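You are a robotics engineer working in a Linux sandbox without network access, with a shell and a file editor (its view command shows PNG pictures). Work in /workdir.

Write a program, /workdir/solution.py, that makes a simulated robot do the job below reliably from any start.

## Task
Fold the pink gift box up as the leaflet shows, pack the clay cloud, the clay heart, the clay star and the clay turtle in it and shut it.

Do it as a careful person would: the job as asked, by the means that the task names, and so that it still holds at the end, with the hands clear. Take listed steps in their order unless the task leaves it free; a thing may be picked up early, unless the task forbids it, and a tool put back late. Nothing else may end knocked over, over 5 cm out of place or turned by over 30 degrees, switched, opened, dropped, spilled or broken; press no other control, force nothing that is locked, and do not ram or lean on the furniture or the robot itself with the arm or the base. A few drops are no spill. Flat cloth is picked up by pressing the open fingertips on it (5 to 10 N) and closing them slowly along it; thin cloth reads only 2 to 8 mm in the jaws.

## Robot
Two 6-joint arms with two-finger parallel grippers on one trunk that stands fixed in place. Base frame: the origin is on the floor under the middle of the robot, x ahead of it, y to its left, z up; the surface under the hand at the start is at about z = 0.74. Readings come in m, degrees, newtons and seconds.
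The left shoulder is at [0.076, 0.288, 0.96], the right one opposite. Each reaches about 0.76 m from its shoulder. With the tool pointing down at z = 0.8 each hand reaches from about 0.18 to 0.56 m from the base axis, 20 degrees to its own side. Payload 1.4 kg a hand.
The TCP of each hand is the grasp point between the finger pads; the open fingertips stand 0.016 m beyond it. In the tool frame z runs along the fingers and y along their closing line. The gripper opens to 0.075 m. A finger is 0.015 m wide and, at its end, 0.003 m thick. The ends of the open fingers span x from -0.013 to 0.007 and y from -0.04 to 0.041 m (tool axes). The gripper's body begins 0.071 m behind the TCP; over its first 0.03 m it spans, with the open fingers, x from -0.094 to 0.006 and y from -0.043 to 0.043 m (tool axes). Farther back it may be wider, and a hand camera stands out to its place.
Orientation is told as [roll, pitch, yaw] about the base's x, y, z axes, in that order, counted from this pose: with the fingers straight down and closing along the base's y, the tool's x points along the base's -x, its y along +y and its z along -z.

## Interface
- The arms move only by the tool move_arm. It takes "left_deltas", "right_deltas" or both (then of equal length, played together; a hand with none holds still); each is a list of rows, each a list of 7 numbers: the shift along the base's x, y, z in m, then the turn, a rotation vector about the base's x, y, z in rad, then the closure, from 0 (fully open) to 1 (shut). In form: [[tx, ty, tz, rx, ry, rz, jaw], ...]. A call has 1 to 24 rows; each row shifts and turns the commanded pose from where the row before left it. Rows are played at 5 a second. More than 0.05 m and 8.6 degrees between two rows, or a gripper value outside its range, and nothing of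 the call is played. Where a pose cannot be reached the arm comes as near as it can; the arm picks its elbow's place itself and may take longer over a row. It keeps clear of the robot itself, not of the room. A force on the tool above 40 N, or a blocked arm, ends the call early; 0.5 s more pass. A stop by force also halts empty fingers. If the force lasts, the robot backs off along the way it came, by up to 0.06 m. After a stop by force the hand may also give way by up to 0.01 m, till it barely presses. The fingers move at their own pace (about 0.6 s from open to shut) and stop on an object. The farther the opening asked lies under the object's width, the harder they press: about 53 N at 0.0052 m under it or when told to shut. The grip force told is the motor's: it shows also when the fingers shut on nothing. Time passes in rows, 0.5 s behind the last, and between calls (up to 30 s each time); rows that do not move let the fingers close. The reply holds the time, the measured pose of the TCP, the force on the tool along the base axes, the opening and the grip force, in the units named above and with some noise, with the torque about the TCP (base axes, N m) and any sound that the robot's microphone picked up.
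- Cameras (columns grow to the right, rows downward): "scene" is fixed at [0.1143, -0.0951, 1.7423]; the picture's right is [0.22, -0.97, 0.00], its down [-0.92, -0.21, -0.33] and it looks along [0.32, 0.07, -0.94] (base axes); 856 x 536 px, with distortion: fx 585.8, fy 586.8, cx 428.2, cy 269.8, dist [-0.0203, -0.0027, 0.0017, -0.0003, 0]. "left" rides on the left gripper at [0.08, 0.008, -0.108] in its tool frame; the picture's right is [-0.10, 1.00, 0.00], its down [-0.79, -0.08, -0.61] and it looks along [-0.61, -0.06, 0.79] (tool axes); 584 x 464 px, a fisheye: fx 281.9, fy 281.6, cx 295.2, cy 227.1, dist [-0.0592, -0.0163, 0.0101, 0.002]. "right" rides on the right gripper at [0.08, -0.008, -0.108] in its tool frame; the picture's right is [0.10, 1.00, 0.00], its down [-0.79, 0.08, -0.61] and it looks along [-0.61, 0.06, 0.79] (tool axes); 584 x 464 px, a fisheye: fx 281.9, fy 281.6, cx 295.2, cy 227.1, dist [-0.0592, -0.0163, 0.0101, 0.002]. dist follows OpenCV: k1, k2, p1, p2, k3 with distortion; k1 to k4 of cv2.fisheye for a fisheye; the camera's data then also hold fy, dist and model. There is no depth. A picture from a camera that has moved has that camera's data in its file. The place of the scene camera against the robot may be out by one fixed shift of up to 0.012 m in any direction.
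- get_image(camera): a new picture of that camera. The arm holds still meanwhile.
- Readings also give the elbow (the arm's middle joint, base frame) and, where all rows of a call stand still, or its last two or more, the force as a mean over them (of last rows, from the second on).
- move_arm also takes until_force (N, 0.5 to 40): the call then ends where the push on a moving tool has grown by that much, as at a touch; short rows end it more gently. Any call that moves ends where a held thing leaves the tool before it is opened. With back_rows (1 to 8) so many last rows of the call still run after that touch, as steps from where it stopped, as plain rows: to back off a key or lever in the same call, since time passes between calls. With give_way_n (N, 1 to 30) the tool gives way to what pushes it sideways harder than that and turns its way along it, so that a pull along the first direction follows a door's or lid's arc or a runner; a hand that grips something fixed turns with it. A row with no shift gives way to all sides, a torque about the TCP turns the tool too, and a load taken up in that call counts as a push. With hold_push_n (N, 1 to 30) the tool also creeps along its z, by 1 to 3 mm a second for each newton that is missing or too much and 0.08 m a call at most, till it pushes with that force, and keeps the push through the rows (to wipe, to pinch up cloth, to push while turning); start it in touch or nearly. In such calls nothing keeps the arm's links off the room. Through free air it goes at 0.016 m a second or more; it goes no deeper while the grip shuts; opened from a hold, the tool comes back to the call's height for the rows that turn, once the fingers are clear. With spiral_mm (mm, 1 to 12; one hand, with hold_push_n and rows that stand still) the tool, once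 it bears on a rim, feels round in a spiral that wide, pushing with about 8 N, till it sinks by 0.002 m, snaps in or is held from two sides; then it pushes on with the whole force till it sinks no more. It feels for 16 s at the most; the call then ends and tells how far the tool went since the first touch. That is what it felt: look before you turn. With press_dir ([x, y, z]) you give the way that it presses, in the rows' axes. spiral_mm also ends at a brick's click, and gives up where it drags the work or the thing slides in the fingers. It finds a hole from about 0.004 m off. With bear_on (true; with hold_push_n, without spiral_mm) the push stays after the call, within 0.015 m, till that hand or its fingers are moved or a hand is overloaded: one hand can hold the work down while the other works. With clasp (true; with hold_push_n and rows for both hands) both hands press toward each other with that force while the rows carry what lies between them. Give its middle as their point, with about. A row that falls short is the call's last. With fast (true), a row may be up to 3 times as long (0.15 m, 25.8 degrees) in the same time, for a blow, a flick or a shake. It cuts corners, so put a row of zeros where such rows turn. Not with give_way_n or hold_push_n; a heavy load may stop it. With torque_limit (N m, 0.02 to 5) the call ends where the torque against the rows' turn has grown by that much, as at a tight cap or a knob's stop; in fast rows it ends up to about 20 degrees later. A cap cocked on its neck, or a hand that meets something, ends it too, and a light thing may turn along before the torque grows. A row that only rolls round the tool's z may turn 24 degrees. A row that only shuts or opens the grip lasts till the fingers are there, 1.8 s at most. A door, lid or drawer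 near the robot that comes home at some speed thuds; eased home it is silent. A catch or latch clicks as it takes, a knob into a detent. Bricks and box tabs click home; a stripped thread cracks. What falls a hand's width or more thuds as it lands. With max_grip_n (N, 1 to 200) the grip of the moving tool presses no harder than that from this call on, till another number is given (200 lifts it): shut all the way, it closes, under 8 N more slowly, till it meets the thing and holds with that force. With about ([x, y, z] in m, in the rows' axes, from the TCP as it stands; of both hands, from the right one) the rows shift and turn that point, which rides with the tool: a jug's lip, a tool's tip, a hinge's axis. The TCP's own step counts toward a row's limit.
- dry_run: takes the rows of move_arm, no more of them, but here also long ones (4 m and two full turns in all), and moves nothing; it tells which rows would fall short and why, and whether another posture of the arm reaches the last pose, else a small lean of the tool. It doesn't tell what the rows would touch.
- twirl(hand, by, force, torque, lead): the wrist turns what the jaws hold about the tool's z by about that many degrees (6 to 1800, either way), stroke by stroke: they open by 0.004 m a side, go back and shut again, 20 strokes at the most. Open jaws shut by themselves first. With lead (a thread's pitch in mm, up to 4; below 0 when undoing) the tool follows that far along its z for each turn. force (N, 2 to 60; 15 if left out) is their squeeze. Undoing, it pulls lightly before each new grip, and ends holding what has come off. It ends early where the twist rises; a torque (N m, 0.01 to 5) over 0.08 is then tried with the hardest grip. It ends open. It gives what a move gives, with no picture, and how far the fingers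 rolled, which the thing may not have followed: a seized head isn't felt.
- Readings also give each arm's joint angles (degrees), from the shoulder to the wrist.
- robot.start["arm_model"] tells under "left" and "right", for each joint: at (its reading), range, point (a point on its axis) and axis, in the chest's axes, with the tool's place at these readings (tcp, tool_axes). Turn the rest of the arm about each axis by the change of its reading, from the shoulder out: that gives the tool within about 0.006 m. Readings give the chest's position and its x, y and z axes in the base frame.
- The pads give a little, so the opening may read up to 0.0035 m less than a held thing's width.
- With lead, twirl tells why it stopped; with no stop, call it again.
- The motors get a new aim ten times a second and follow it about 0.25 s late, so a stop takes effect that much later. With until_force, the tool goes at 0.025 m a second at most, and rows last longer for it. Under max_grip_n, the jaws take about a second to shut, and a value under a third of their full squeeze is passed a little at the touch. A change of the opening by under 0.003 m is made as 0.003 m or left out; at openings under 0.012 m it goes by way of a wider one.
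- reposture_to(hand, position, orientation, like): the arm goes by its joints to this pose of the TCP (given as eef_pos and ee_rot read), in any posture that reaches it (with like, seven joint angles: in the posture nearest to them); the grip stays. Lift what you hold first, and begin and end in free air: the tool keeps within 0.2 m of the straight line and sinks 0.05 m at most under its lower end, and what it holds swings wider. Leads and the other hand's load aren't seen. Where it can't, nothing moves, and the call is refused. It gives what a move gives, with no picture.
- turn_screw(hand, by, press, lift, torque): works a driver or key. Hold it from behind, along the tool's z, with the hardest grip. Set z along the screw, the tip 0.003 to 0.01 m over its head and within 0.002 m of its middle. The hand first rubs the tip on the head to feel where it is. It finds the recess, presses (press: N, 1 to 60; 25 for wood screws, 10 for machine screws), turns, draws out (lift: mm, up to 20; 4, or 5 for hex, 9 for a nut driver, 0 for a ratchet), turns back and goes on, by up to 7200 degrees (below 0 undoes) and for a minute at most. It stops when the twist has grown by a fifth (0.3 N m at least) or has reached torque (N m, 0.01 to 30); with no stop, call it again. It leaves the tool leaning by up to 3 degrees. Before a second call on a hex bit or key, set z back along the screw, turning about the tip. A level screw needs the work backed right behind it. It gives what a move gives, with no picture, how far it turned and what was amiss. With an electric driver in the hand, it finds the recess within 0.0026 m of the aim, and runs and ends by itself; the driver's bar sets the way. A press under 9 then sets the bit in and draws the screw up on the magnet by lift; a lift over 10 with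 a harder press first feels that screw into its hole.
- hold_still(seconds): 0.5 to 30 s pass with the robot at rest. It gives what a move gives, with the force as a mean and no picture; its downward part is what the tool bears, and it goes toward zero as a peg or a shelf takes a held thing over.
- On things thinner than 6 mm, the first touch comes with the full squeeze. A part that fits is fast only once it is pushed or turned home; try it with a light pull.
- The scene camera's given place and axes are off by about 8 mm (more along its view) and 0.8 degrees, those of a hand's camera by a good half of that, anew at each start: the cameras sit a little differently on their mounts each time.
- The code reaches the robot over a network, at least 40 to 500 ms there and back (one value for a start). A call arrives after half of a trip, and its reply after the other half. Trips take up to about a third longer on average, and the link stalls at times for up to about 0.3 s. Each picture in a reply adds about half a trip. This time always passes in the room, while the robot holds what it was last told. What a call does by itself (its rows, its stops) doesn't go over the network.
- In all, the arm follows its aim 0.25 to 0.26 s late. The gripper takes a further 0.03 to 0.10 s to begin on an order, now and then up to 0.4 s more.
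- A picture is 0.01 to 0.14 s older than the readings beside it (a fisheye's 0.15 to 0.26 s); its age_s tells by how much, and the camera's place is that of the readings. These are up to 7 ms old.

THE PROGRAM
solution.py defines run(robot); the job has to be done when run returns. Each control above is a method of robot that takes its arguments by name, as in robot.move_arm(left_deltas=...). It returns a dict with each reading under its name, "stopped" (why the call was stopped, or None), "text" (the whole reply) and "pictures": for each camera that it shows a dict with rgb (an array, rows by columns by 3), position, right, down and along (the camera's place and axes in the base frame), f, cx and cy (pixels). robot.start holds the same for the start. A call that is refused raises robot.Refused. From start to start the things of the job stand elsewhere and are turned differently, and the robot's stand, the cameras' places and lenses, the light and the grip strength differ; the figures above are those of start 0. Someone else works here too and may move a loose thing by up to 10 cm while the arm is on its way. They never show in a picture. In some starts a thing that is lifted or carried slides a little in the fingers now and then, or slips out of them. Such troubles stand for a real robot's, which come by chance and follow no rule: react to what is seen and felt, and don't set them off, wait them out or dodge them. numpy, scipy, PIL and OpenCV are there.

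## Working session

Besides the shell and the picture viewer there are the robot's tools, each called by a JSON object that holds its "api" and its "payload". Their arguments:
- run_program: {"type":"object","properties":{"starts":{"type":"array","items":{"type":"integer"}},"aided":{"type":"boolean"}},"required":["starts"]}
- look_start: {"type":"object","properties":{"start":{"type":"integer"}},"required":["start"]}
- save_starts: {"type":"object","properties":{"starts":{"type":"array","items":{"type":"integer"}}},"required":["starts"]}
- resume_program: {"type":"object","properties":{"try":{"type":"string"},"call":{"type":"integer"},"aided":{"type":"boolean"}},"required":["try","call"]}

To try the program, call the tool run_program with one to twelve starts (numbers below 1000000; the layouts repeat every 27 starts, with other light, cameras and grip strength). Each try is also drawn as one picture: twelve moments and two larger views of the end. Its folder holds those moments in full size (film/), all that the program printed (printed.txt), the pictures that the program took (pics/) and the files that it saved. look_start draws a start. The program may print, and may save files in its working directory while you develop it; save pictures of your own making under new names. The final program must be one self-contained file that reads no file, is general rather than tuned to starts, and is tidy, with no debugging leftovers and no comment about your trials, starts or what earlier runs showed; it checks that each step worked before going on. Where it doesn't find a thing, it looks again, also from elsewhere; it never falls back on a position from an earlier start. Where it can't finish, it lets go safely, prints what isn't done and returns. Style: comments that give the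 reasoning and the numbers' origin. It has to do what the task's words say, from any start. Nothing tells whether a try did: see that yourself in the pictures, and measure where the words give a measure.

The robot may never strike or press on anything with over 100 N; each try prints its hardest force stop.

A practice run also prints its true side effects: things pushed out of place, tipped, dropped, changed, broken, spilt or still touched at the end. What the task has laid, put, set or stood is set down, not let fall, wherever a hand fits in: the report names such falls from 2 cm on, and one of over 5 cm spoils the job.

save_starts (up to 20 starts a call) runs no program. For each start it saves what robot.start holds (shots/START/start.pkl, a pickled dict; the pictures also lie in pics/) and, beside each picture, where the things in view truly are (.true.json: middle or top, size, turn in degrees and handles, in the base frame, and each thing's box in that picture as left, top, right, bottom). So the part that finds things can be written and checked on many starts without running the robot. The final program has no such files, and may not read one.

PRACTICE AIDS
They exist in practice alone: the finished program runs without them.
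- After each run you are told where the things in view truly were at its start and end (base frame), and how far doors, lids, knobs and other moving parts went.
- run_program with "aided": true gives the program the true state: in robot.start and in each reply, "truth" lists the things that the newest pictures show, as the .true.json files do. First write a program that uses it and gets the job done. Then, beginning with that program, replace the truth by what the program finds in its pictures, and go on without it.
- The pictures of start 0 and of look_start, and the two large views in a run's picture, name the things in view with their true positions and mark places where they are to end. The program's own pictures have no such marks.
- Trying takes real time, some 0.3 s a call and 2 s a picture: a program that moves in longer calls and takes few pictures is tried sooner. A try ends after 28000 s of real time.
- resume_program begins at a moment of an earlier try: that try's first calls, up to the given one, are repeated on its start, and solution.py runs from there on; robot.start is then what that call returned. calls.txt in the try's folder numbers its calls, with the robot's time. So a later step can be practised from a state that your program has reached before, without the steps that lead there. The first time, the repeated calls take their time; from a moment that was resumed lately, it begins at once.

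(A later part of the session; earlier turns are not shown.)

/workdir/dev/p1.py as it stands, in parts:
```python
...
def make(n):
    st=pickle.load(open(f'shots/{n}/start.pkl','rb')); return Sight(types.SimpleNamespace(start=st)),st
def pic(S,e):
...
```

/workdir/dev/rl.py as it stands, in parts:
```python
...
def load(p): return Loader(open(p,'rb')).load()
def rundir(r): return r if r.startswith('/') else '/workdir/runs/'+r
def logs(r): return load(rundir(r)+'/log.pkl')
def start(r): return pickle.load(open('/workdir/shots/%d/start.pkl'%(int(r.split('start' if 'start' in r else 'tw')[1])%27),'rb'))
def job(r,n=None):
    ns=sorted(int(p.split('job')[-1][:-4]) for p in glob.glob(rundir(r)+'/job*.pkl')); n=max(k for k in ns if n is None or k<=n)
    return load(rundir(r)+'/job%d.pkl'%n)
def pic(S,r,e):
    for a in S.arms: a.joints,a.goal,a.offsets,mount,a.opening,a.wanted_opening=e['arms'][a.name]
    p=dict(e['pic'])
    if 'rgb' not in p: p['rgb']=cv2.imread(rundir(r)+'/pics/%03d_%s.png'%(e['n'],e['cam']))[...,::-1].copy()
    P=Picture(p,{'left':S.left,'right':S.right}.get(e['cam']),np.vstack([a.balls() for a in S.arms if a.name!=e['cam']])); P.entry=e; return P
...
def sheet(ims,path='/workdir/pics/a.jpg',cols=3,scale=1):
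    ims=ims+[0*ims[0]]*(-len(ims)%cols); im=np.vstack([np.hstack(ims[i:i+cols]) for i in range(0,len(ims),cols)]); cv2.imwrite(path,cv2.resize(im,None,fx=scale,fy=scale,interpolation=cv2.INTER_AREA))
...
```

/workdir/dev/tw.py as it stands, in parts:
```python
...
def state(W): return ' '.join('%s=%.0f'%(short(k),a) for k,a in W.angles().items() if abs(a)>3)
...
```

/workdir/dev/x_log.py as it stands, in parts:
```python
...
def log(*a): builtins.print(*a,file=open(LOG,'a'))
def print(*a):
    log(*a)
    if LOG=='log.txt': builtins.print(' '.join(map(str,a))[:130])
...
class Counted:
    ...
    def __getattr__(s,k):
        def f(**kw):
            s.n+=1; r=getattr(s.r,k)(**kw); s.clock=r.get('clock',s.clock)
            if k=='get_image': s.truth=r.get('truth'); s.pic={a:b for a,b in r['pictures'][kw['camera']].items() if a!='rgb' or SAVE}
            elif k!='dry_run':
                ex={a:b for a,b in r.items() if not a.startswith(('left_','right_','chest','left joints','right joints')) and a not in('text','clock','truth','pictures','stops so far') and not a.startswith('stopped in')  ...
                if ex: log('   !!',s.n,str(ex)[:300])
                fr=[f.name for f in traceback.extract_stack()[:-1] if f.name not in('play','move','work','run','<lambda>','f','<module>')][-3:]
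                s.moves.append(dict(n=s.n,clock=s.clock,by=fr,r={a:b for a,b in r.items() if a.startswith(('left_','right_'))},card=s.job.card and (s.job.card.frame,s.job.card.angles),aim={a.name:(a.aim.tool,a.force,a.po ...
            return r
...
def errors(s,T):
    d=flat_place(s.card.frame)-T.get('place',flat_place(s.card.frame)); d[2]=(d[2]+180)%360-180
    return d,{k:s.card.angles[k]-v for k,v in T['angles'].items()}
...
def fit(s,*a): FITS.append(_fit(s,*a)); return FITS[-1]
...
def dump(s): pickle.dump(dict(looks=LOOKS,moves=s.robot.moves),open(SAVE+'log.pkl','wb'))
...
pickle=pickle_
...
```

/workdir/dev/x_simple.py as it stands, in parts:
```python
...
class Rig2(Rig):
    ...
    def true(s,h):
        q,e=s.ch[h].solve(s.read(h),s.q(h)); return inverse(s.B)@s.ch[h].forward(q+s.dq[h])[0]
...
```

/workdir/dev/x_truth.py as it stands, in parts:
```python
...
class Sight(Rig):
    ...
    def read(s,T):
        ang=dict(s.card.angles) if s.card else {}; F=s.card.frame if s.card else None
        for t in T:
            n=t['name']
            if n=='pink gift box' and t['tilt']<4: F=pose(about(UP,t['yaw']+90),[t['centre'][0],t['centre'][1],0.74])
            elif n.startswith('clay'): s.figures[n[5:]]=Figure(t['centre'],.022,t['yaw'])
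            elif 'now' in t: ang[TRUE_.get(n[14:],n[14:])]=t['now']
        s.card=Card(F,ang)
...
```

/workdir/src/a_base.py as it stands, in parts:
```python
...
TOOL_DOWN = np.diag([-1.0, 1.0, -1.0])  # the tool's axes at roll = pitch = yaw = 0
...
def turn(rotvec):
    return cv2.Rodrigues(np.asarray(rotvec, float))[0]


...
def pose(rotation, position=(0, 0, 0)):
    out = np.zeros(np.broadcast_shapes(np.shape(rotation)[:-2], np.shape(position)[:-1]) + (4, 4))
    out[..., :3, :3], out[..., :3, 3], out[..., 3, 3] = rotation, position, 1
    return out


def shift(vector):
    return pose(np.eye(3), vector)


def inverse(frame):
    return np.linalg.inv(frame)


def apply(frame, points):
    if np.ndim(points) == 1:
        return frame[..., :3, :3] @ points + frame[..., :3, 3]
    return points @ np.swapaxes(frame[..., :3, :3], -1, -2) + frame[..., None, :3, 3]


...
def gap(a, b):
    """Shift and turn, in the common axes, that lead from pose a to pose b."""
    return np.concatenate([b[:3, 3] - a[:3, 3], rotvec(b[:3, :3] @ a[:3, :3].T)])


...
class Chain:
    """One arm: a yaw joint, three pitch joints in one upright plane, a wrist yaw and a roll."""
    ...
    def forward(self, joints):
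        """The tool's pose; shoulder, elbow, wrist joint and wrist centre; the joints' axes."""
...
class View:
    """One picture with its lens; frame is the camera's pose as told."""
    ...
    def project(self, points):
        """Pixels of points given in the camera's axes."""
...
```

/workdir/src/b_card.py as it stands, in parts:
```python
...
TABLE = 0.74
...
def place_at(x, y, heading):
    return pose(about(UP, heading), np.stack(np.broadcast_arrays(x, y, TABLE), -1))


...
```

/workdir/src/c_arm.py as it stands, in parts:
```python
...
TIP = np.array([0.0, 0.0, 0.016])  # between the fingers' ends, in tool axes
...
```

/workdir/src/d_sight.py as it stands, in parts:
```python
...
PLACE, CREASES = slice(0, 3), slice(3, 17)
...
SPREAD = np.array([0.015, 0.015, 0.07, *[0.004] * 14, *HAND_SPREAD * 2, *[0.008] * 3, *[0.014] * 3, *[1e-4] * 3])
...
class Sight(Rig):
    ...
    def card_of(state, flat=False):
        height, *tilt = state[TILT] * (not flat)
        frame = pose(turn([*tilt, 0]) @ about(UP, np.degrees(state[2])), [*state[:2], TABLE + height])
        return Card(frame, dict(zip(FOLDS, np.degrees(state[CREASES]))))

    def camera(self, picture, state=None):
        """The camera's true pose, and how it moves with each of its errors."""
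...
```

View /workdir/pics/a.jpg

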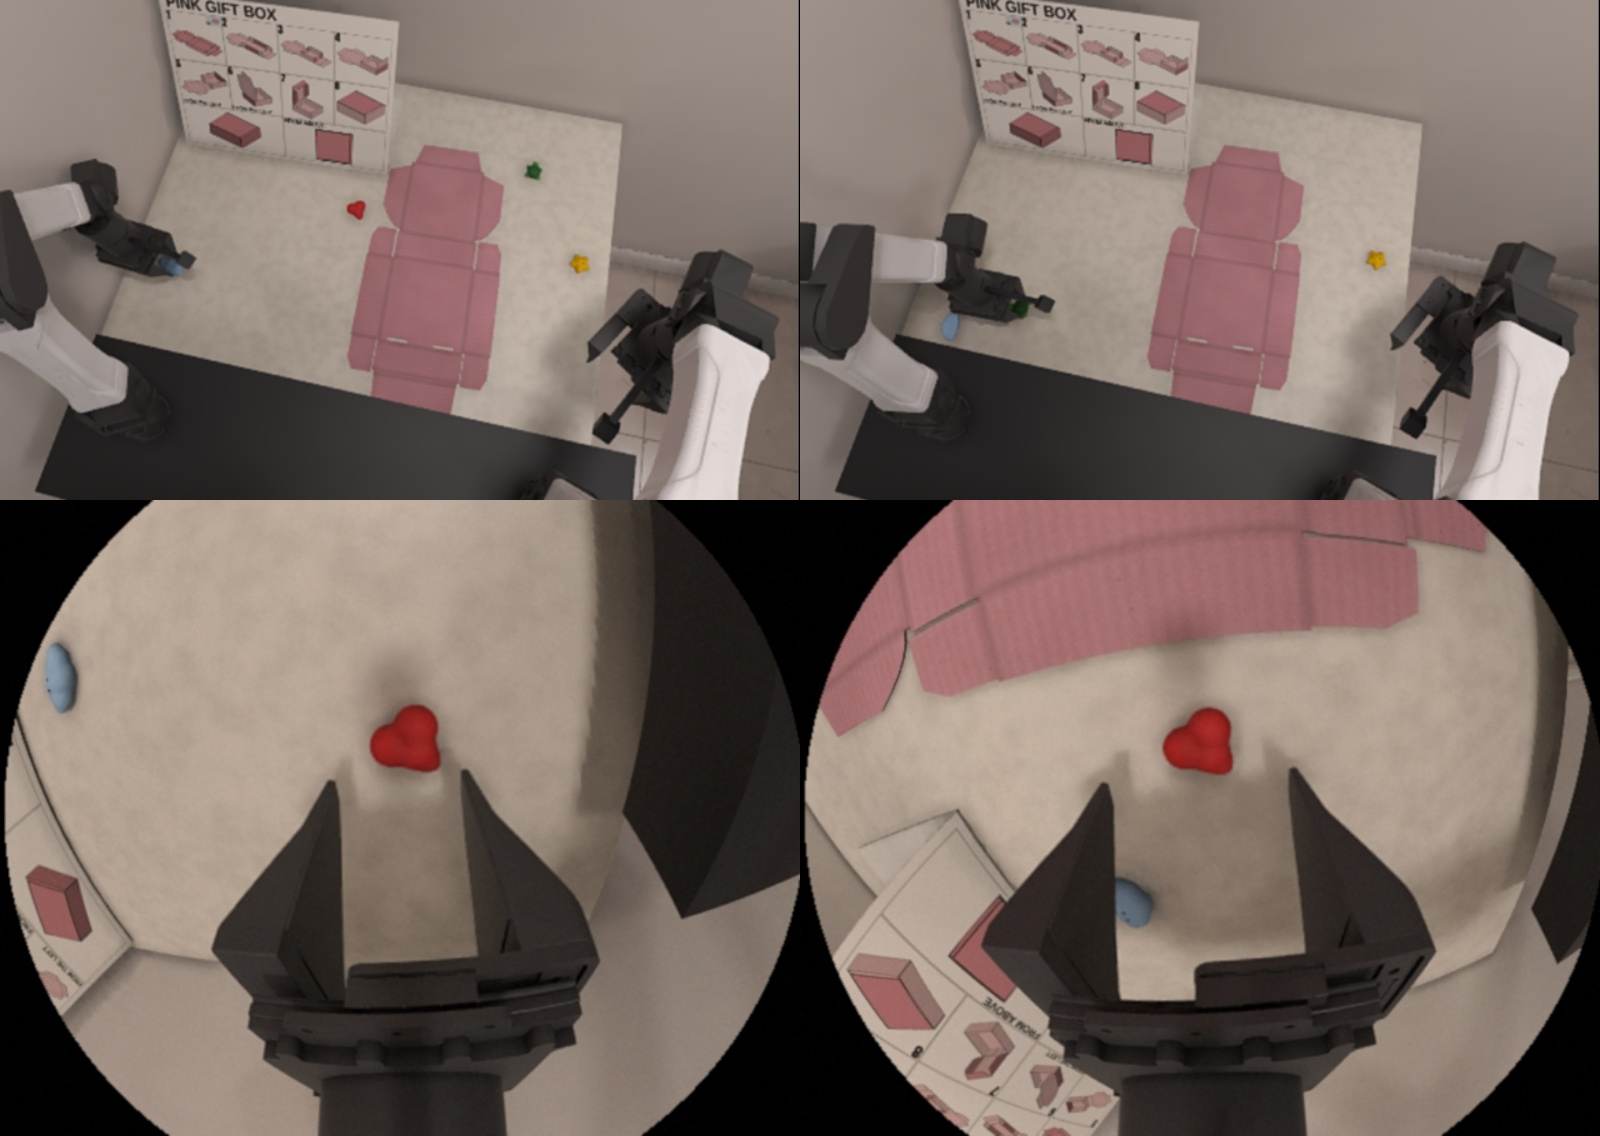

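```bash
cd /workdir; python - <<'E'
s=open('dev/rl.py').read()
s=s.replace("""cv2.imread(rundir(r)+'/pics/%03d_%s.png'%(e['n'],e['cam']))""","""cv2.imread(e['file'])""")
s=s.replace("def logs(r): return load(rundir(r)+'/log.pkl')","""def logs(r):
    L=load(rundir(r)+'/log.pkl'); F=sorted(glob.glob(rundir(r)+'/pics/*.png'),key=lambda p:int(p.split('/')[-1].split('_')[0]))
    for e,f in zip(L['looks'][::-1],F[::-1]): e['file']=f
    return L""")
open('dev/rl.py','w').write(s)
exec(s)
ims=[]
for r,ns in (('038_start5',(77,102,124,149)),('038_start0',range(120,400)),('038_start26',range(80,170))):
    for e in logs(r)['looks']:
        if e['n'] in ns and e['cam']=='right' and e['arms']['right'][5]==.07 and len(ims)<12:
            im=cv2.imread(e['file'])[60:300,170:410]; im=cv2.resize(im,(400,400),interpolation=cv2.INTER_CUBIC); cv2.putText(im,r[9:]+' %d'%e['n'],(4,18),0,.6,(0,255,255),2); ims.append(im)
sheet(ims,cols=4)
ims=[]
for n in range(27):
    st=pickle.load(open(f'shots/{n}/start.pkl','rb')); v=View(st['pictures']['scene'])
    X,Y=np.meshgrid(np.linspace(.9,.1,160),np.linspace(.7,-.6,260),indexing='ij')
    px=v.project(apply(inverse(v.frame),np.stack([X,Y,0*X+TABLE],-1).reshape(-1,3))).reshape(160,260,2)
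    im=cv2.remap(v.rgb[...,::-1].copy(),px.astype('float32'),None,cv2.INTER_LINEAR)
    for y in (.5,.45,-.45): c=int((.7-y)/.005); im[::4,c]=(255,0,0)
    cv2.putText(im,str(n),(225,15),0,.5,(0,255,255),1); ims.append(im)
sheet(ims,'pics/b.jpg',cols=5,scale=1.35)
E
```

```text
(no output)
```

View /workdir/pics/a.jpg

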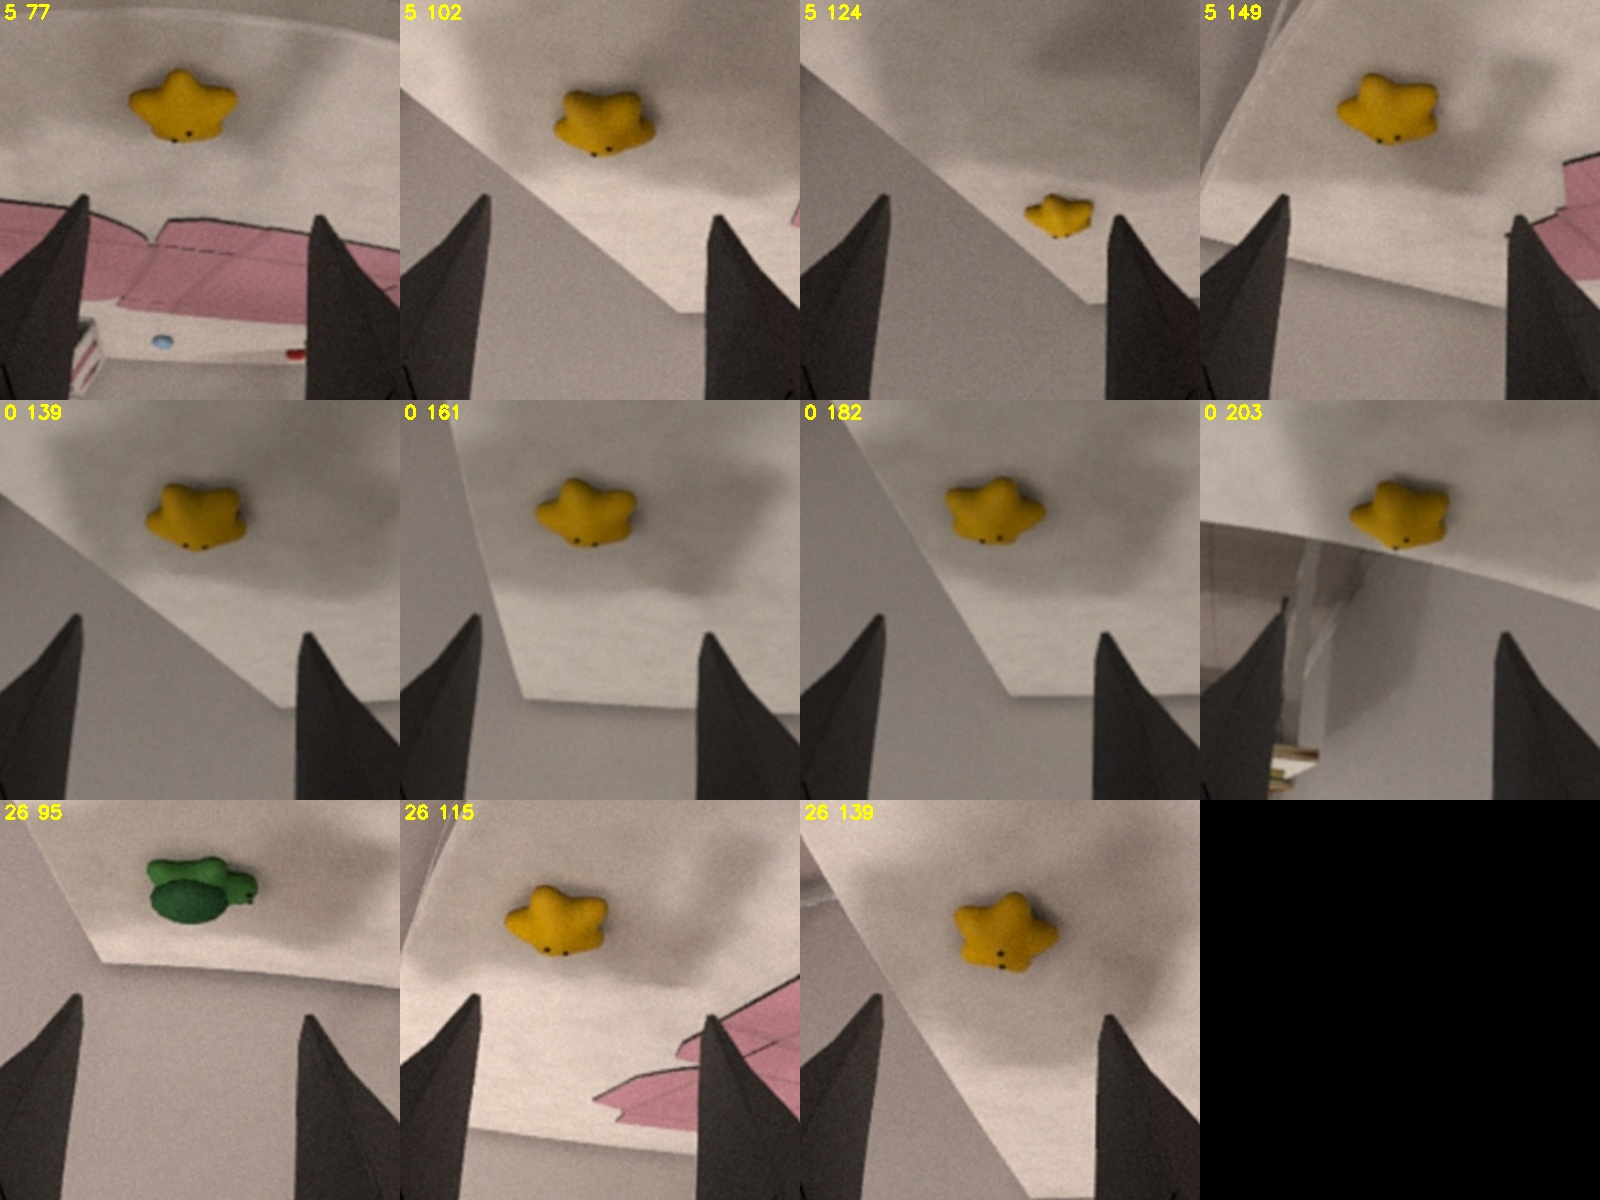

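View /workdir/pics/b.jpg

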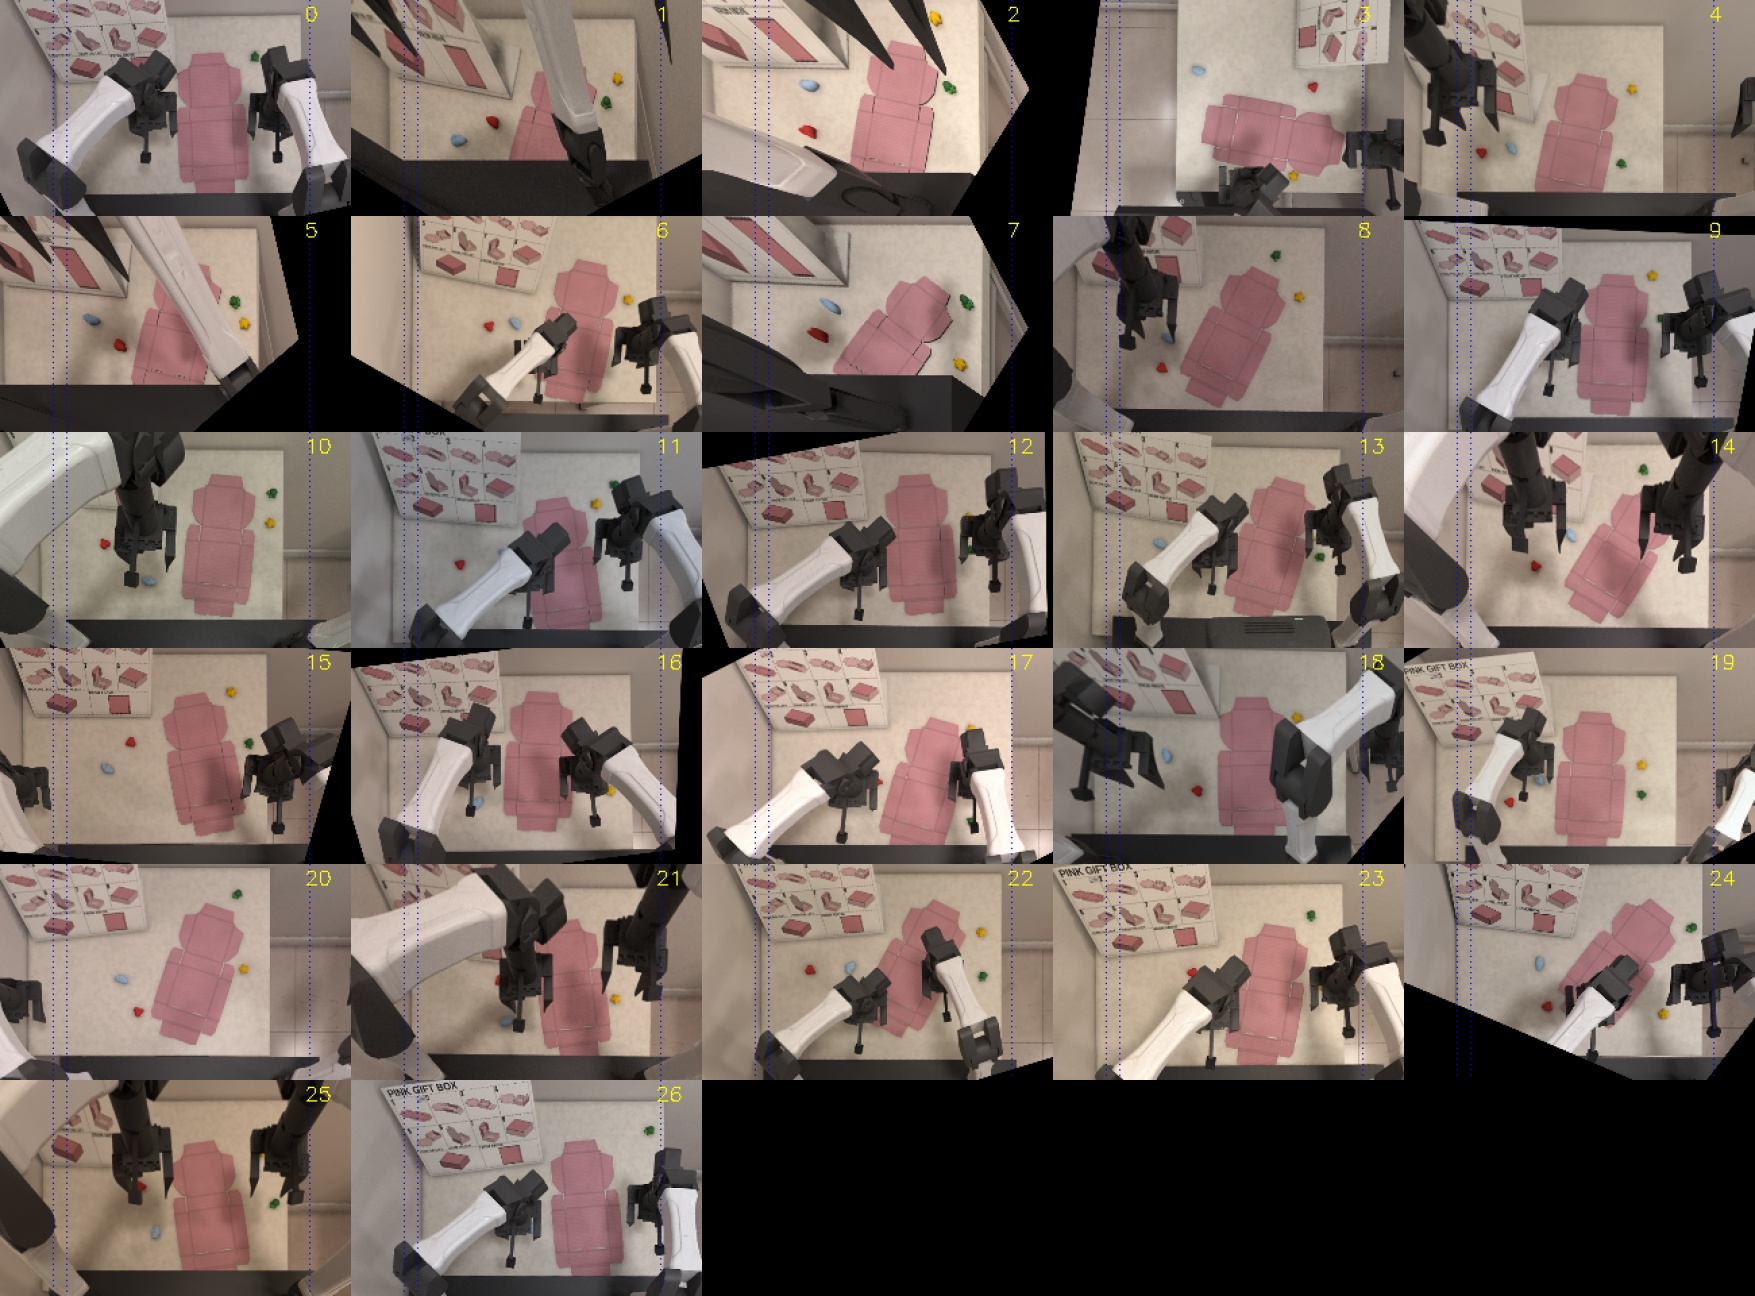

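```bash
cd /workdir
cat > dev/c1.py <<'E'
exec(open('/workdir/dev/rl.py').read())
out={}
for n in (0,5,11,14,22,26):
    r='038_start%d'%n; L=logs(r); S=job(r,60); T=L['looks'][0]['truth']['place']; st=start(r)
    # finer heading from the panels' middles
    th={t['name']:t for c in ('scene','left','right') for t in __import__('json').load(open(f'shots/{n}/pics/000_{c}.true.json'))['things']}
    mounts={a.name:a.mount for a in S.arms}; base=S.state.copy(); out[n]={'left':[],'right':[],'true':T,'tips':{}}
    for e in L['looks']:
        if e['cam']=='scene': continue
        p=pic(S,r,e); state=e.get('post',base).copy(); state[CREASES]=0
        sp=np.full(len(SPREAD),1e-5); k=p.errors.start; sp[k+12:k+15]=.02; sp[k+15:k+18]=.05
        f=S.fit(p,state,np.diag(sp**2)); f=S.fit(p,f.state,np.diag(sp**2))
        if f.right>90 and f.wrong<8:
            C=inverse(S.card_of(f.state).frame)@S.camera(p,f.state)[0]
            out[n][e['cam']].append((e['n'],p.joints,C,f.covariance[k+12:k+18,k+12:k+18],f.right))
    for a in S.arms: out[n]['tips'][a.name]=(a.mount,inverse(pose(Rotation.from_euler('xyz',st[a.name+'_ee_rot'],degrees=True).as_matrix()@TOOL_DOWN,st[a.name+'_eef_pos']))@View(st['pictures'][a.name]).frame)
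    print(n,len(out[n]['left']),len(out[n]['right']),[((m[:3,3]-m0[:3,3])*1e3).round(1) for m,m0 in out[n]['tips'].values()])
pickle.dump(out,open('dev/c1.pkl','wb'))
E
python dev/c1.py
cat > dev/c2.py <<'E'
exec(open('/workdir/dev/rl.py').read())
from scipy.optimize import least_squares
D=pickle.load(open('dev/c1.pkl','rb'))
def grav(ch,q):
    tool,(sh,el,wr,ce),ax=ch.forward(q); tau=np.zeros(6); piv=[ch.foot,sh,el,wr,ce,ce]
    for m,c,k in ((1.3,(sh+el)/2,2),(1.0,(el+wr)/2,3),(.45,(wr+ce)/2,4),(.4,ce,5),(.65,apply(tool,np.array([-.04,0,-.11])),6)):
        for j in range(k): tau[j]+=ax[j]@np.cross(c-piv[j],[0,0,-9.81*m])
    return tau
for n,d in D.items():
    st=start('x_start%d'%n)
    for model in ('off','off+mount','sag'):
        chs={h:Chain(st['arm_model'][h],np.array(st['chest position'])) for h in ('left','right')}
        def res(x,raw=False):
            B=place_at(d['true'][0]+x[-3],d['true'][1]+x[-2],d['true'][2]+np.degrees(x[-1])); R=[]; P=[x[-3:]/[.0004,.0004,.006]]
            for i,h in enumerate(chs):
                y=x[18*i:18*i+18]; M=shift(TIP)@pose(turn(y[9:12]),y[6:9])@shift(-TIP)@d['tips'][h][0]
                for k,q,C,cov,_ in d[h]:
                    R.append(gap(chs[h].forward(q+y[:6]+y[12:]*grav(chs[h],q))[0]@shift(TIP),B@C@inverse(M)@shift(TIP)))
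                P.append(y/np.r_[[.03]*3,[.06]*3,[.001 if model=='off' else .005]*3,[.006 if model=='off' else .015]*3,np.array([1e-6,.004,.004,.03,.03,.1])*(1 if model=='sag' else 1e-4)])
            return np.array(R) if raw else np.concatenate([(np.array(R)/[.001,.001,.001,.005,.005,.005]).ravel(),*P])
        x=least_squares(res,np.zeros(39),loss='soft_l1').x; R=res(x,True)
        print(n,'%-9s'%model,'rms mm',(R[:,:3]**2).mean(0)**.5*1e3,'deg',np.degrees((R[:,3:]**2).mean(0)**.5),*['| '+' '.join('%.1f'%v for v in np.r_[np.degrees(y[:6]),y[6:9]*1e3,np.degrees(y[9:12]),np.degrees(y[13:])*(model=='sag')][:17 if model=='sag' else 12]) for y in (x[:18],x[18:36])])
E
python dev/c2.py
```

```text
0 13 14 [array([-2.8,  1.5, -1.2]), array([ 0.8,  5.9, -1.7])]
5 11 13 [array([2.4, 2.5, 0.6]), array([-7.5,  3.1, -1.1])]
11 11 10 [array([-1.3, -0.1, -3.7]), array([-2.6, -3.3,  8.4])]
14 12 12 [array([ 0.3, -2.4, -1.9]), array([-2. ,  2.7,  2.6])]
22 13 13 [array([0.9, 2.8, 1.2]), array([ 9.6, -3.1, -5.2])]
26 29 8 [array([-1.6,  0.4, -2.5]), array([-8.7,  6.5, -2. ])]
0 off       rms mm [1.05 1.62 1.33] deg [0.18 0.12 0.22] | -0.7 -0.6 0.6 0.3 -0.3 -0.7 2.2 0.7 -0.9 -0.1 -0.6 -0.1 | -0.7 -0.1 0.6 2.8 0.7 4.7 0.6 -2.5 -0.6 -0.3 0.2 0.1
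0 off+mount rms mm [1.09 1.56 1.33] deg [0.19 0.11 0.22] | -0.7 -0.4 0.5 0.3 -0.2 -0.7 3.0 1.1 -1.9 -0.1 -0.7 -0.1 | -0.6 -0.0 0.6 2.6 0.8 4.7 0.8 -2.8 -1.0 -0.3 0.2 0.2
0 sag       rms mm [1.05 1.61 1.25] deg [0.2  0.12 0.22] | -0.5 -1.1 -1.0 0.3 -0.4 -0.6 2.7 0.6 -1.1 0.1 -0.6 -0.0 0.1 0.3 0.2 0.9 0.4 | -0.6 0.4 -0.2 2.5 0.8 4.8 0.0 -2.3 -1.8 -0.3 0.1 0.2 -0.0 0.1 0.1 -0.0 0.5
5 off       rms mm [0.57 0.78 1.35] deg [0.11 0.12 0.16] | 0.4 -0.7 1.0 -1.1 0.3 -5.6 1.7 1.9 -4.5 -0.3 -0.1 -0.1 | 0.3 -0.9 1.2 -1.6 0.7 -1.0 0.7 -0.2 -1.1 -0.1 -0.3 0.0
5 off+mount rms mm [0.46 0.79 1.42] deg [0.11 0.11 0.16] | 0.3 -0.6 1.1 -1.3 0.4 -5.6 2.0 2.2 -5.8 -0.4 -0.1 -0.2 | 0.3 -0.9 1.3 -1.7 0.7 -0.9 0.8 -0.3 -1.9 -0.1 -0.3 -0.0
5 sag       rms mm [0.43 0.81 1.13] deg [0.12 0.09 0.15] | 0.3 -1.4 1.0 -1.4 0.3 -5.6 2.4 1.9 -4.7 -0.3 -0.1 -0.2 0.1 0.0 0.5 0.2 1.0 | 0.3 -1.6 1.2 -1.8 0.7 -0.9 0.5 0.1 -0.8 -0.2 -0.3 -0.1 0.1 0.1 0.3 0.3 1.2
11 off       rms mm [0.78 1.2  1.65] deg [0.15 0.11 0.17] | -1.1 -1.5 0.6 -3.9 -1.4 -1.9 1.6 1.0 -0.5 -0.0 -0.2 -0.1 | -1.1 -0.4 -0.1 -1.9 -0.3 3.0 1.5 -0.9 -0.9 0.0 0.0 0.1
11 off+mount rms mm [0.84 1.11 1.58] deg [0.14 0.1  0.16] | -1.3 -1.0 0.5 -4.2 -1.3 -2.0 2.5 2.2 -3.4 -0.2 -0.3 -0.2 | -1.0 -0.4 0.1 -2.2 -0.4 2.9 2.0 -1.1 -2.2 0.1 0.1 0.2
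11 sag       rms mm [0.61 1.55 0.66] deg [0.09 0.25 0.17] | -1.2 -2.8 1.0 -4.0 -1.3 -1.9 3.3 0.3 -1.1 -0.1 -0.3 -0.1 0.2 -0.1 0.1 2.0 2.0 | -0.8 -1.5 0.6 -2.4 -0.2 3.2 1.5 -1.0 -1.6 0.0 0.2 0.2 0.1 0.0 0.5 0.0 1.7
14 off       rms mm [1.33 2.09 1.28] deg [0.2  0.12 0.26] | 4.1 1.8 -0.8 7.4 0.9 -0.1 1.9 0.1 -0.4 0.4 -0.1 -0.0 | 1.7 -0.7 1.0 -1.0 -0.3 2.0 1.4 -0.9 -1.9 -0.4 -0.2 0.1
14 off+mount rms mm [1.32 2.11 1.55] deg [0.19 0.11 0.25] | 3.9 2.4 -1.8 7.7 0.8 -0.1 4.8 0.6 -0.7 0.5 -0.2 -0.0 | 1.7 -0.6 1.1 -1.3 -0.3 2.1 2.0 -1.2 -3.7 -0.4 -0.2 0.1
14 sag       rms mm [0.94 2.98 1.09] deg [0.24 0.28 0.25] | 3.4 4.3 -4.6 7.2 0.8 -0.2 2.2 0.4 -3.6 0.5 -0.1 -0.0 -0.1 0.4 -0.1 -0.6 -0.6 | 0.9 -2.1 1.5 -1.2 -0.2 1.8 2.5 -0.8 -2.7 -0.7 -0.2 0.1 0.1 0.0 0.1 1.2 0.7
22 off       rms mm [1.26 1.59 0.67] deg [0.14 0.08 0.21] | -1.2 0.4 -0.3 -0.4 -3.3 0.4 0.6 0.4 -3.8 -0.1 0.4 -0.0 | 0.5 0.3 -0.1 0.9 2.6 -0.2 0.3 0.1 -1.1 -0.1 0.3 -0.0
22 off+mount rms mm [0.82 1.75 0.73] deg [0.14 0.08 0.21] | -1.3 0.5 0.0 -0.9 -3.3 0.3 0.3 1.0 -6.3 -0.2 0.5 -0.0 | 0.5 0.4 0.3 0.4 2.6 -0.2 -0.1 0.2 -3.3 -0.1 0.3 -0.0
22 sag       rms mm [0.66 1.62 0.43] deg [0.13 0.1  0.2 ] | -1.3 -0.0 0.0 -0.9 -3.2 0.3 0.9 1.3 -5.1 -0.2 0.5 -0.0 0.1 -0.0 0.7 0.2 -0.3 | 0.6 0.6 -0.6 0.4 2.5 -0.2 -0.2 -0.6 -2.4 -0.0 0.3 -0.0 -0.0 0.1 0.4 0.3 0.5
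26 off       rms mm [1.44 1.41 1.13] deg [0.23 0.18 0.16] | 1.8 1.3 -0.8 3.3 0.2 2.0 0.7 -1.5 -2.8 -0.4 -0.2 0.1 | 0.7 -0.8 0.5 -0.9 -0.3 0.6 3.0 -0.8 -1.7 -0.1 -0.5 0.1
26 off+mount rms mm [1.45 1.46 1.07] deg [0.23 0.18 0.16] | 1.7 1.4 -1.0 3.2 0.2 1.9 0.9 -1.6 -3.3 -0.4 -0.2 0.1 | 0.7 -0.6 0.5 -1.1 -0.3 0.7 3.4 -1.5 -3.1 -0.1 -0.6 0.1
26 sag       rms mm [1.22 1.28 0.87] deg [0.21 0.15 0.15] | 1.7 0.5 -2.1 3.1 0.2 1.8 0.6 -1.9 -2.0 -0.4 -0.2 0.1 0.1 0.3 0.3 0.5 1.5 | 0.8 -1.5 0.2 -1.1 -0.1 0.7 3.3 -1.3 -2.3 -0.3 -0.6 0.1 0.1 0.1 0.2 0.6 1.7
```

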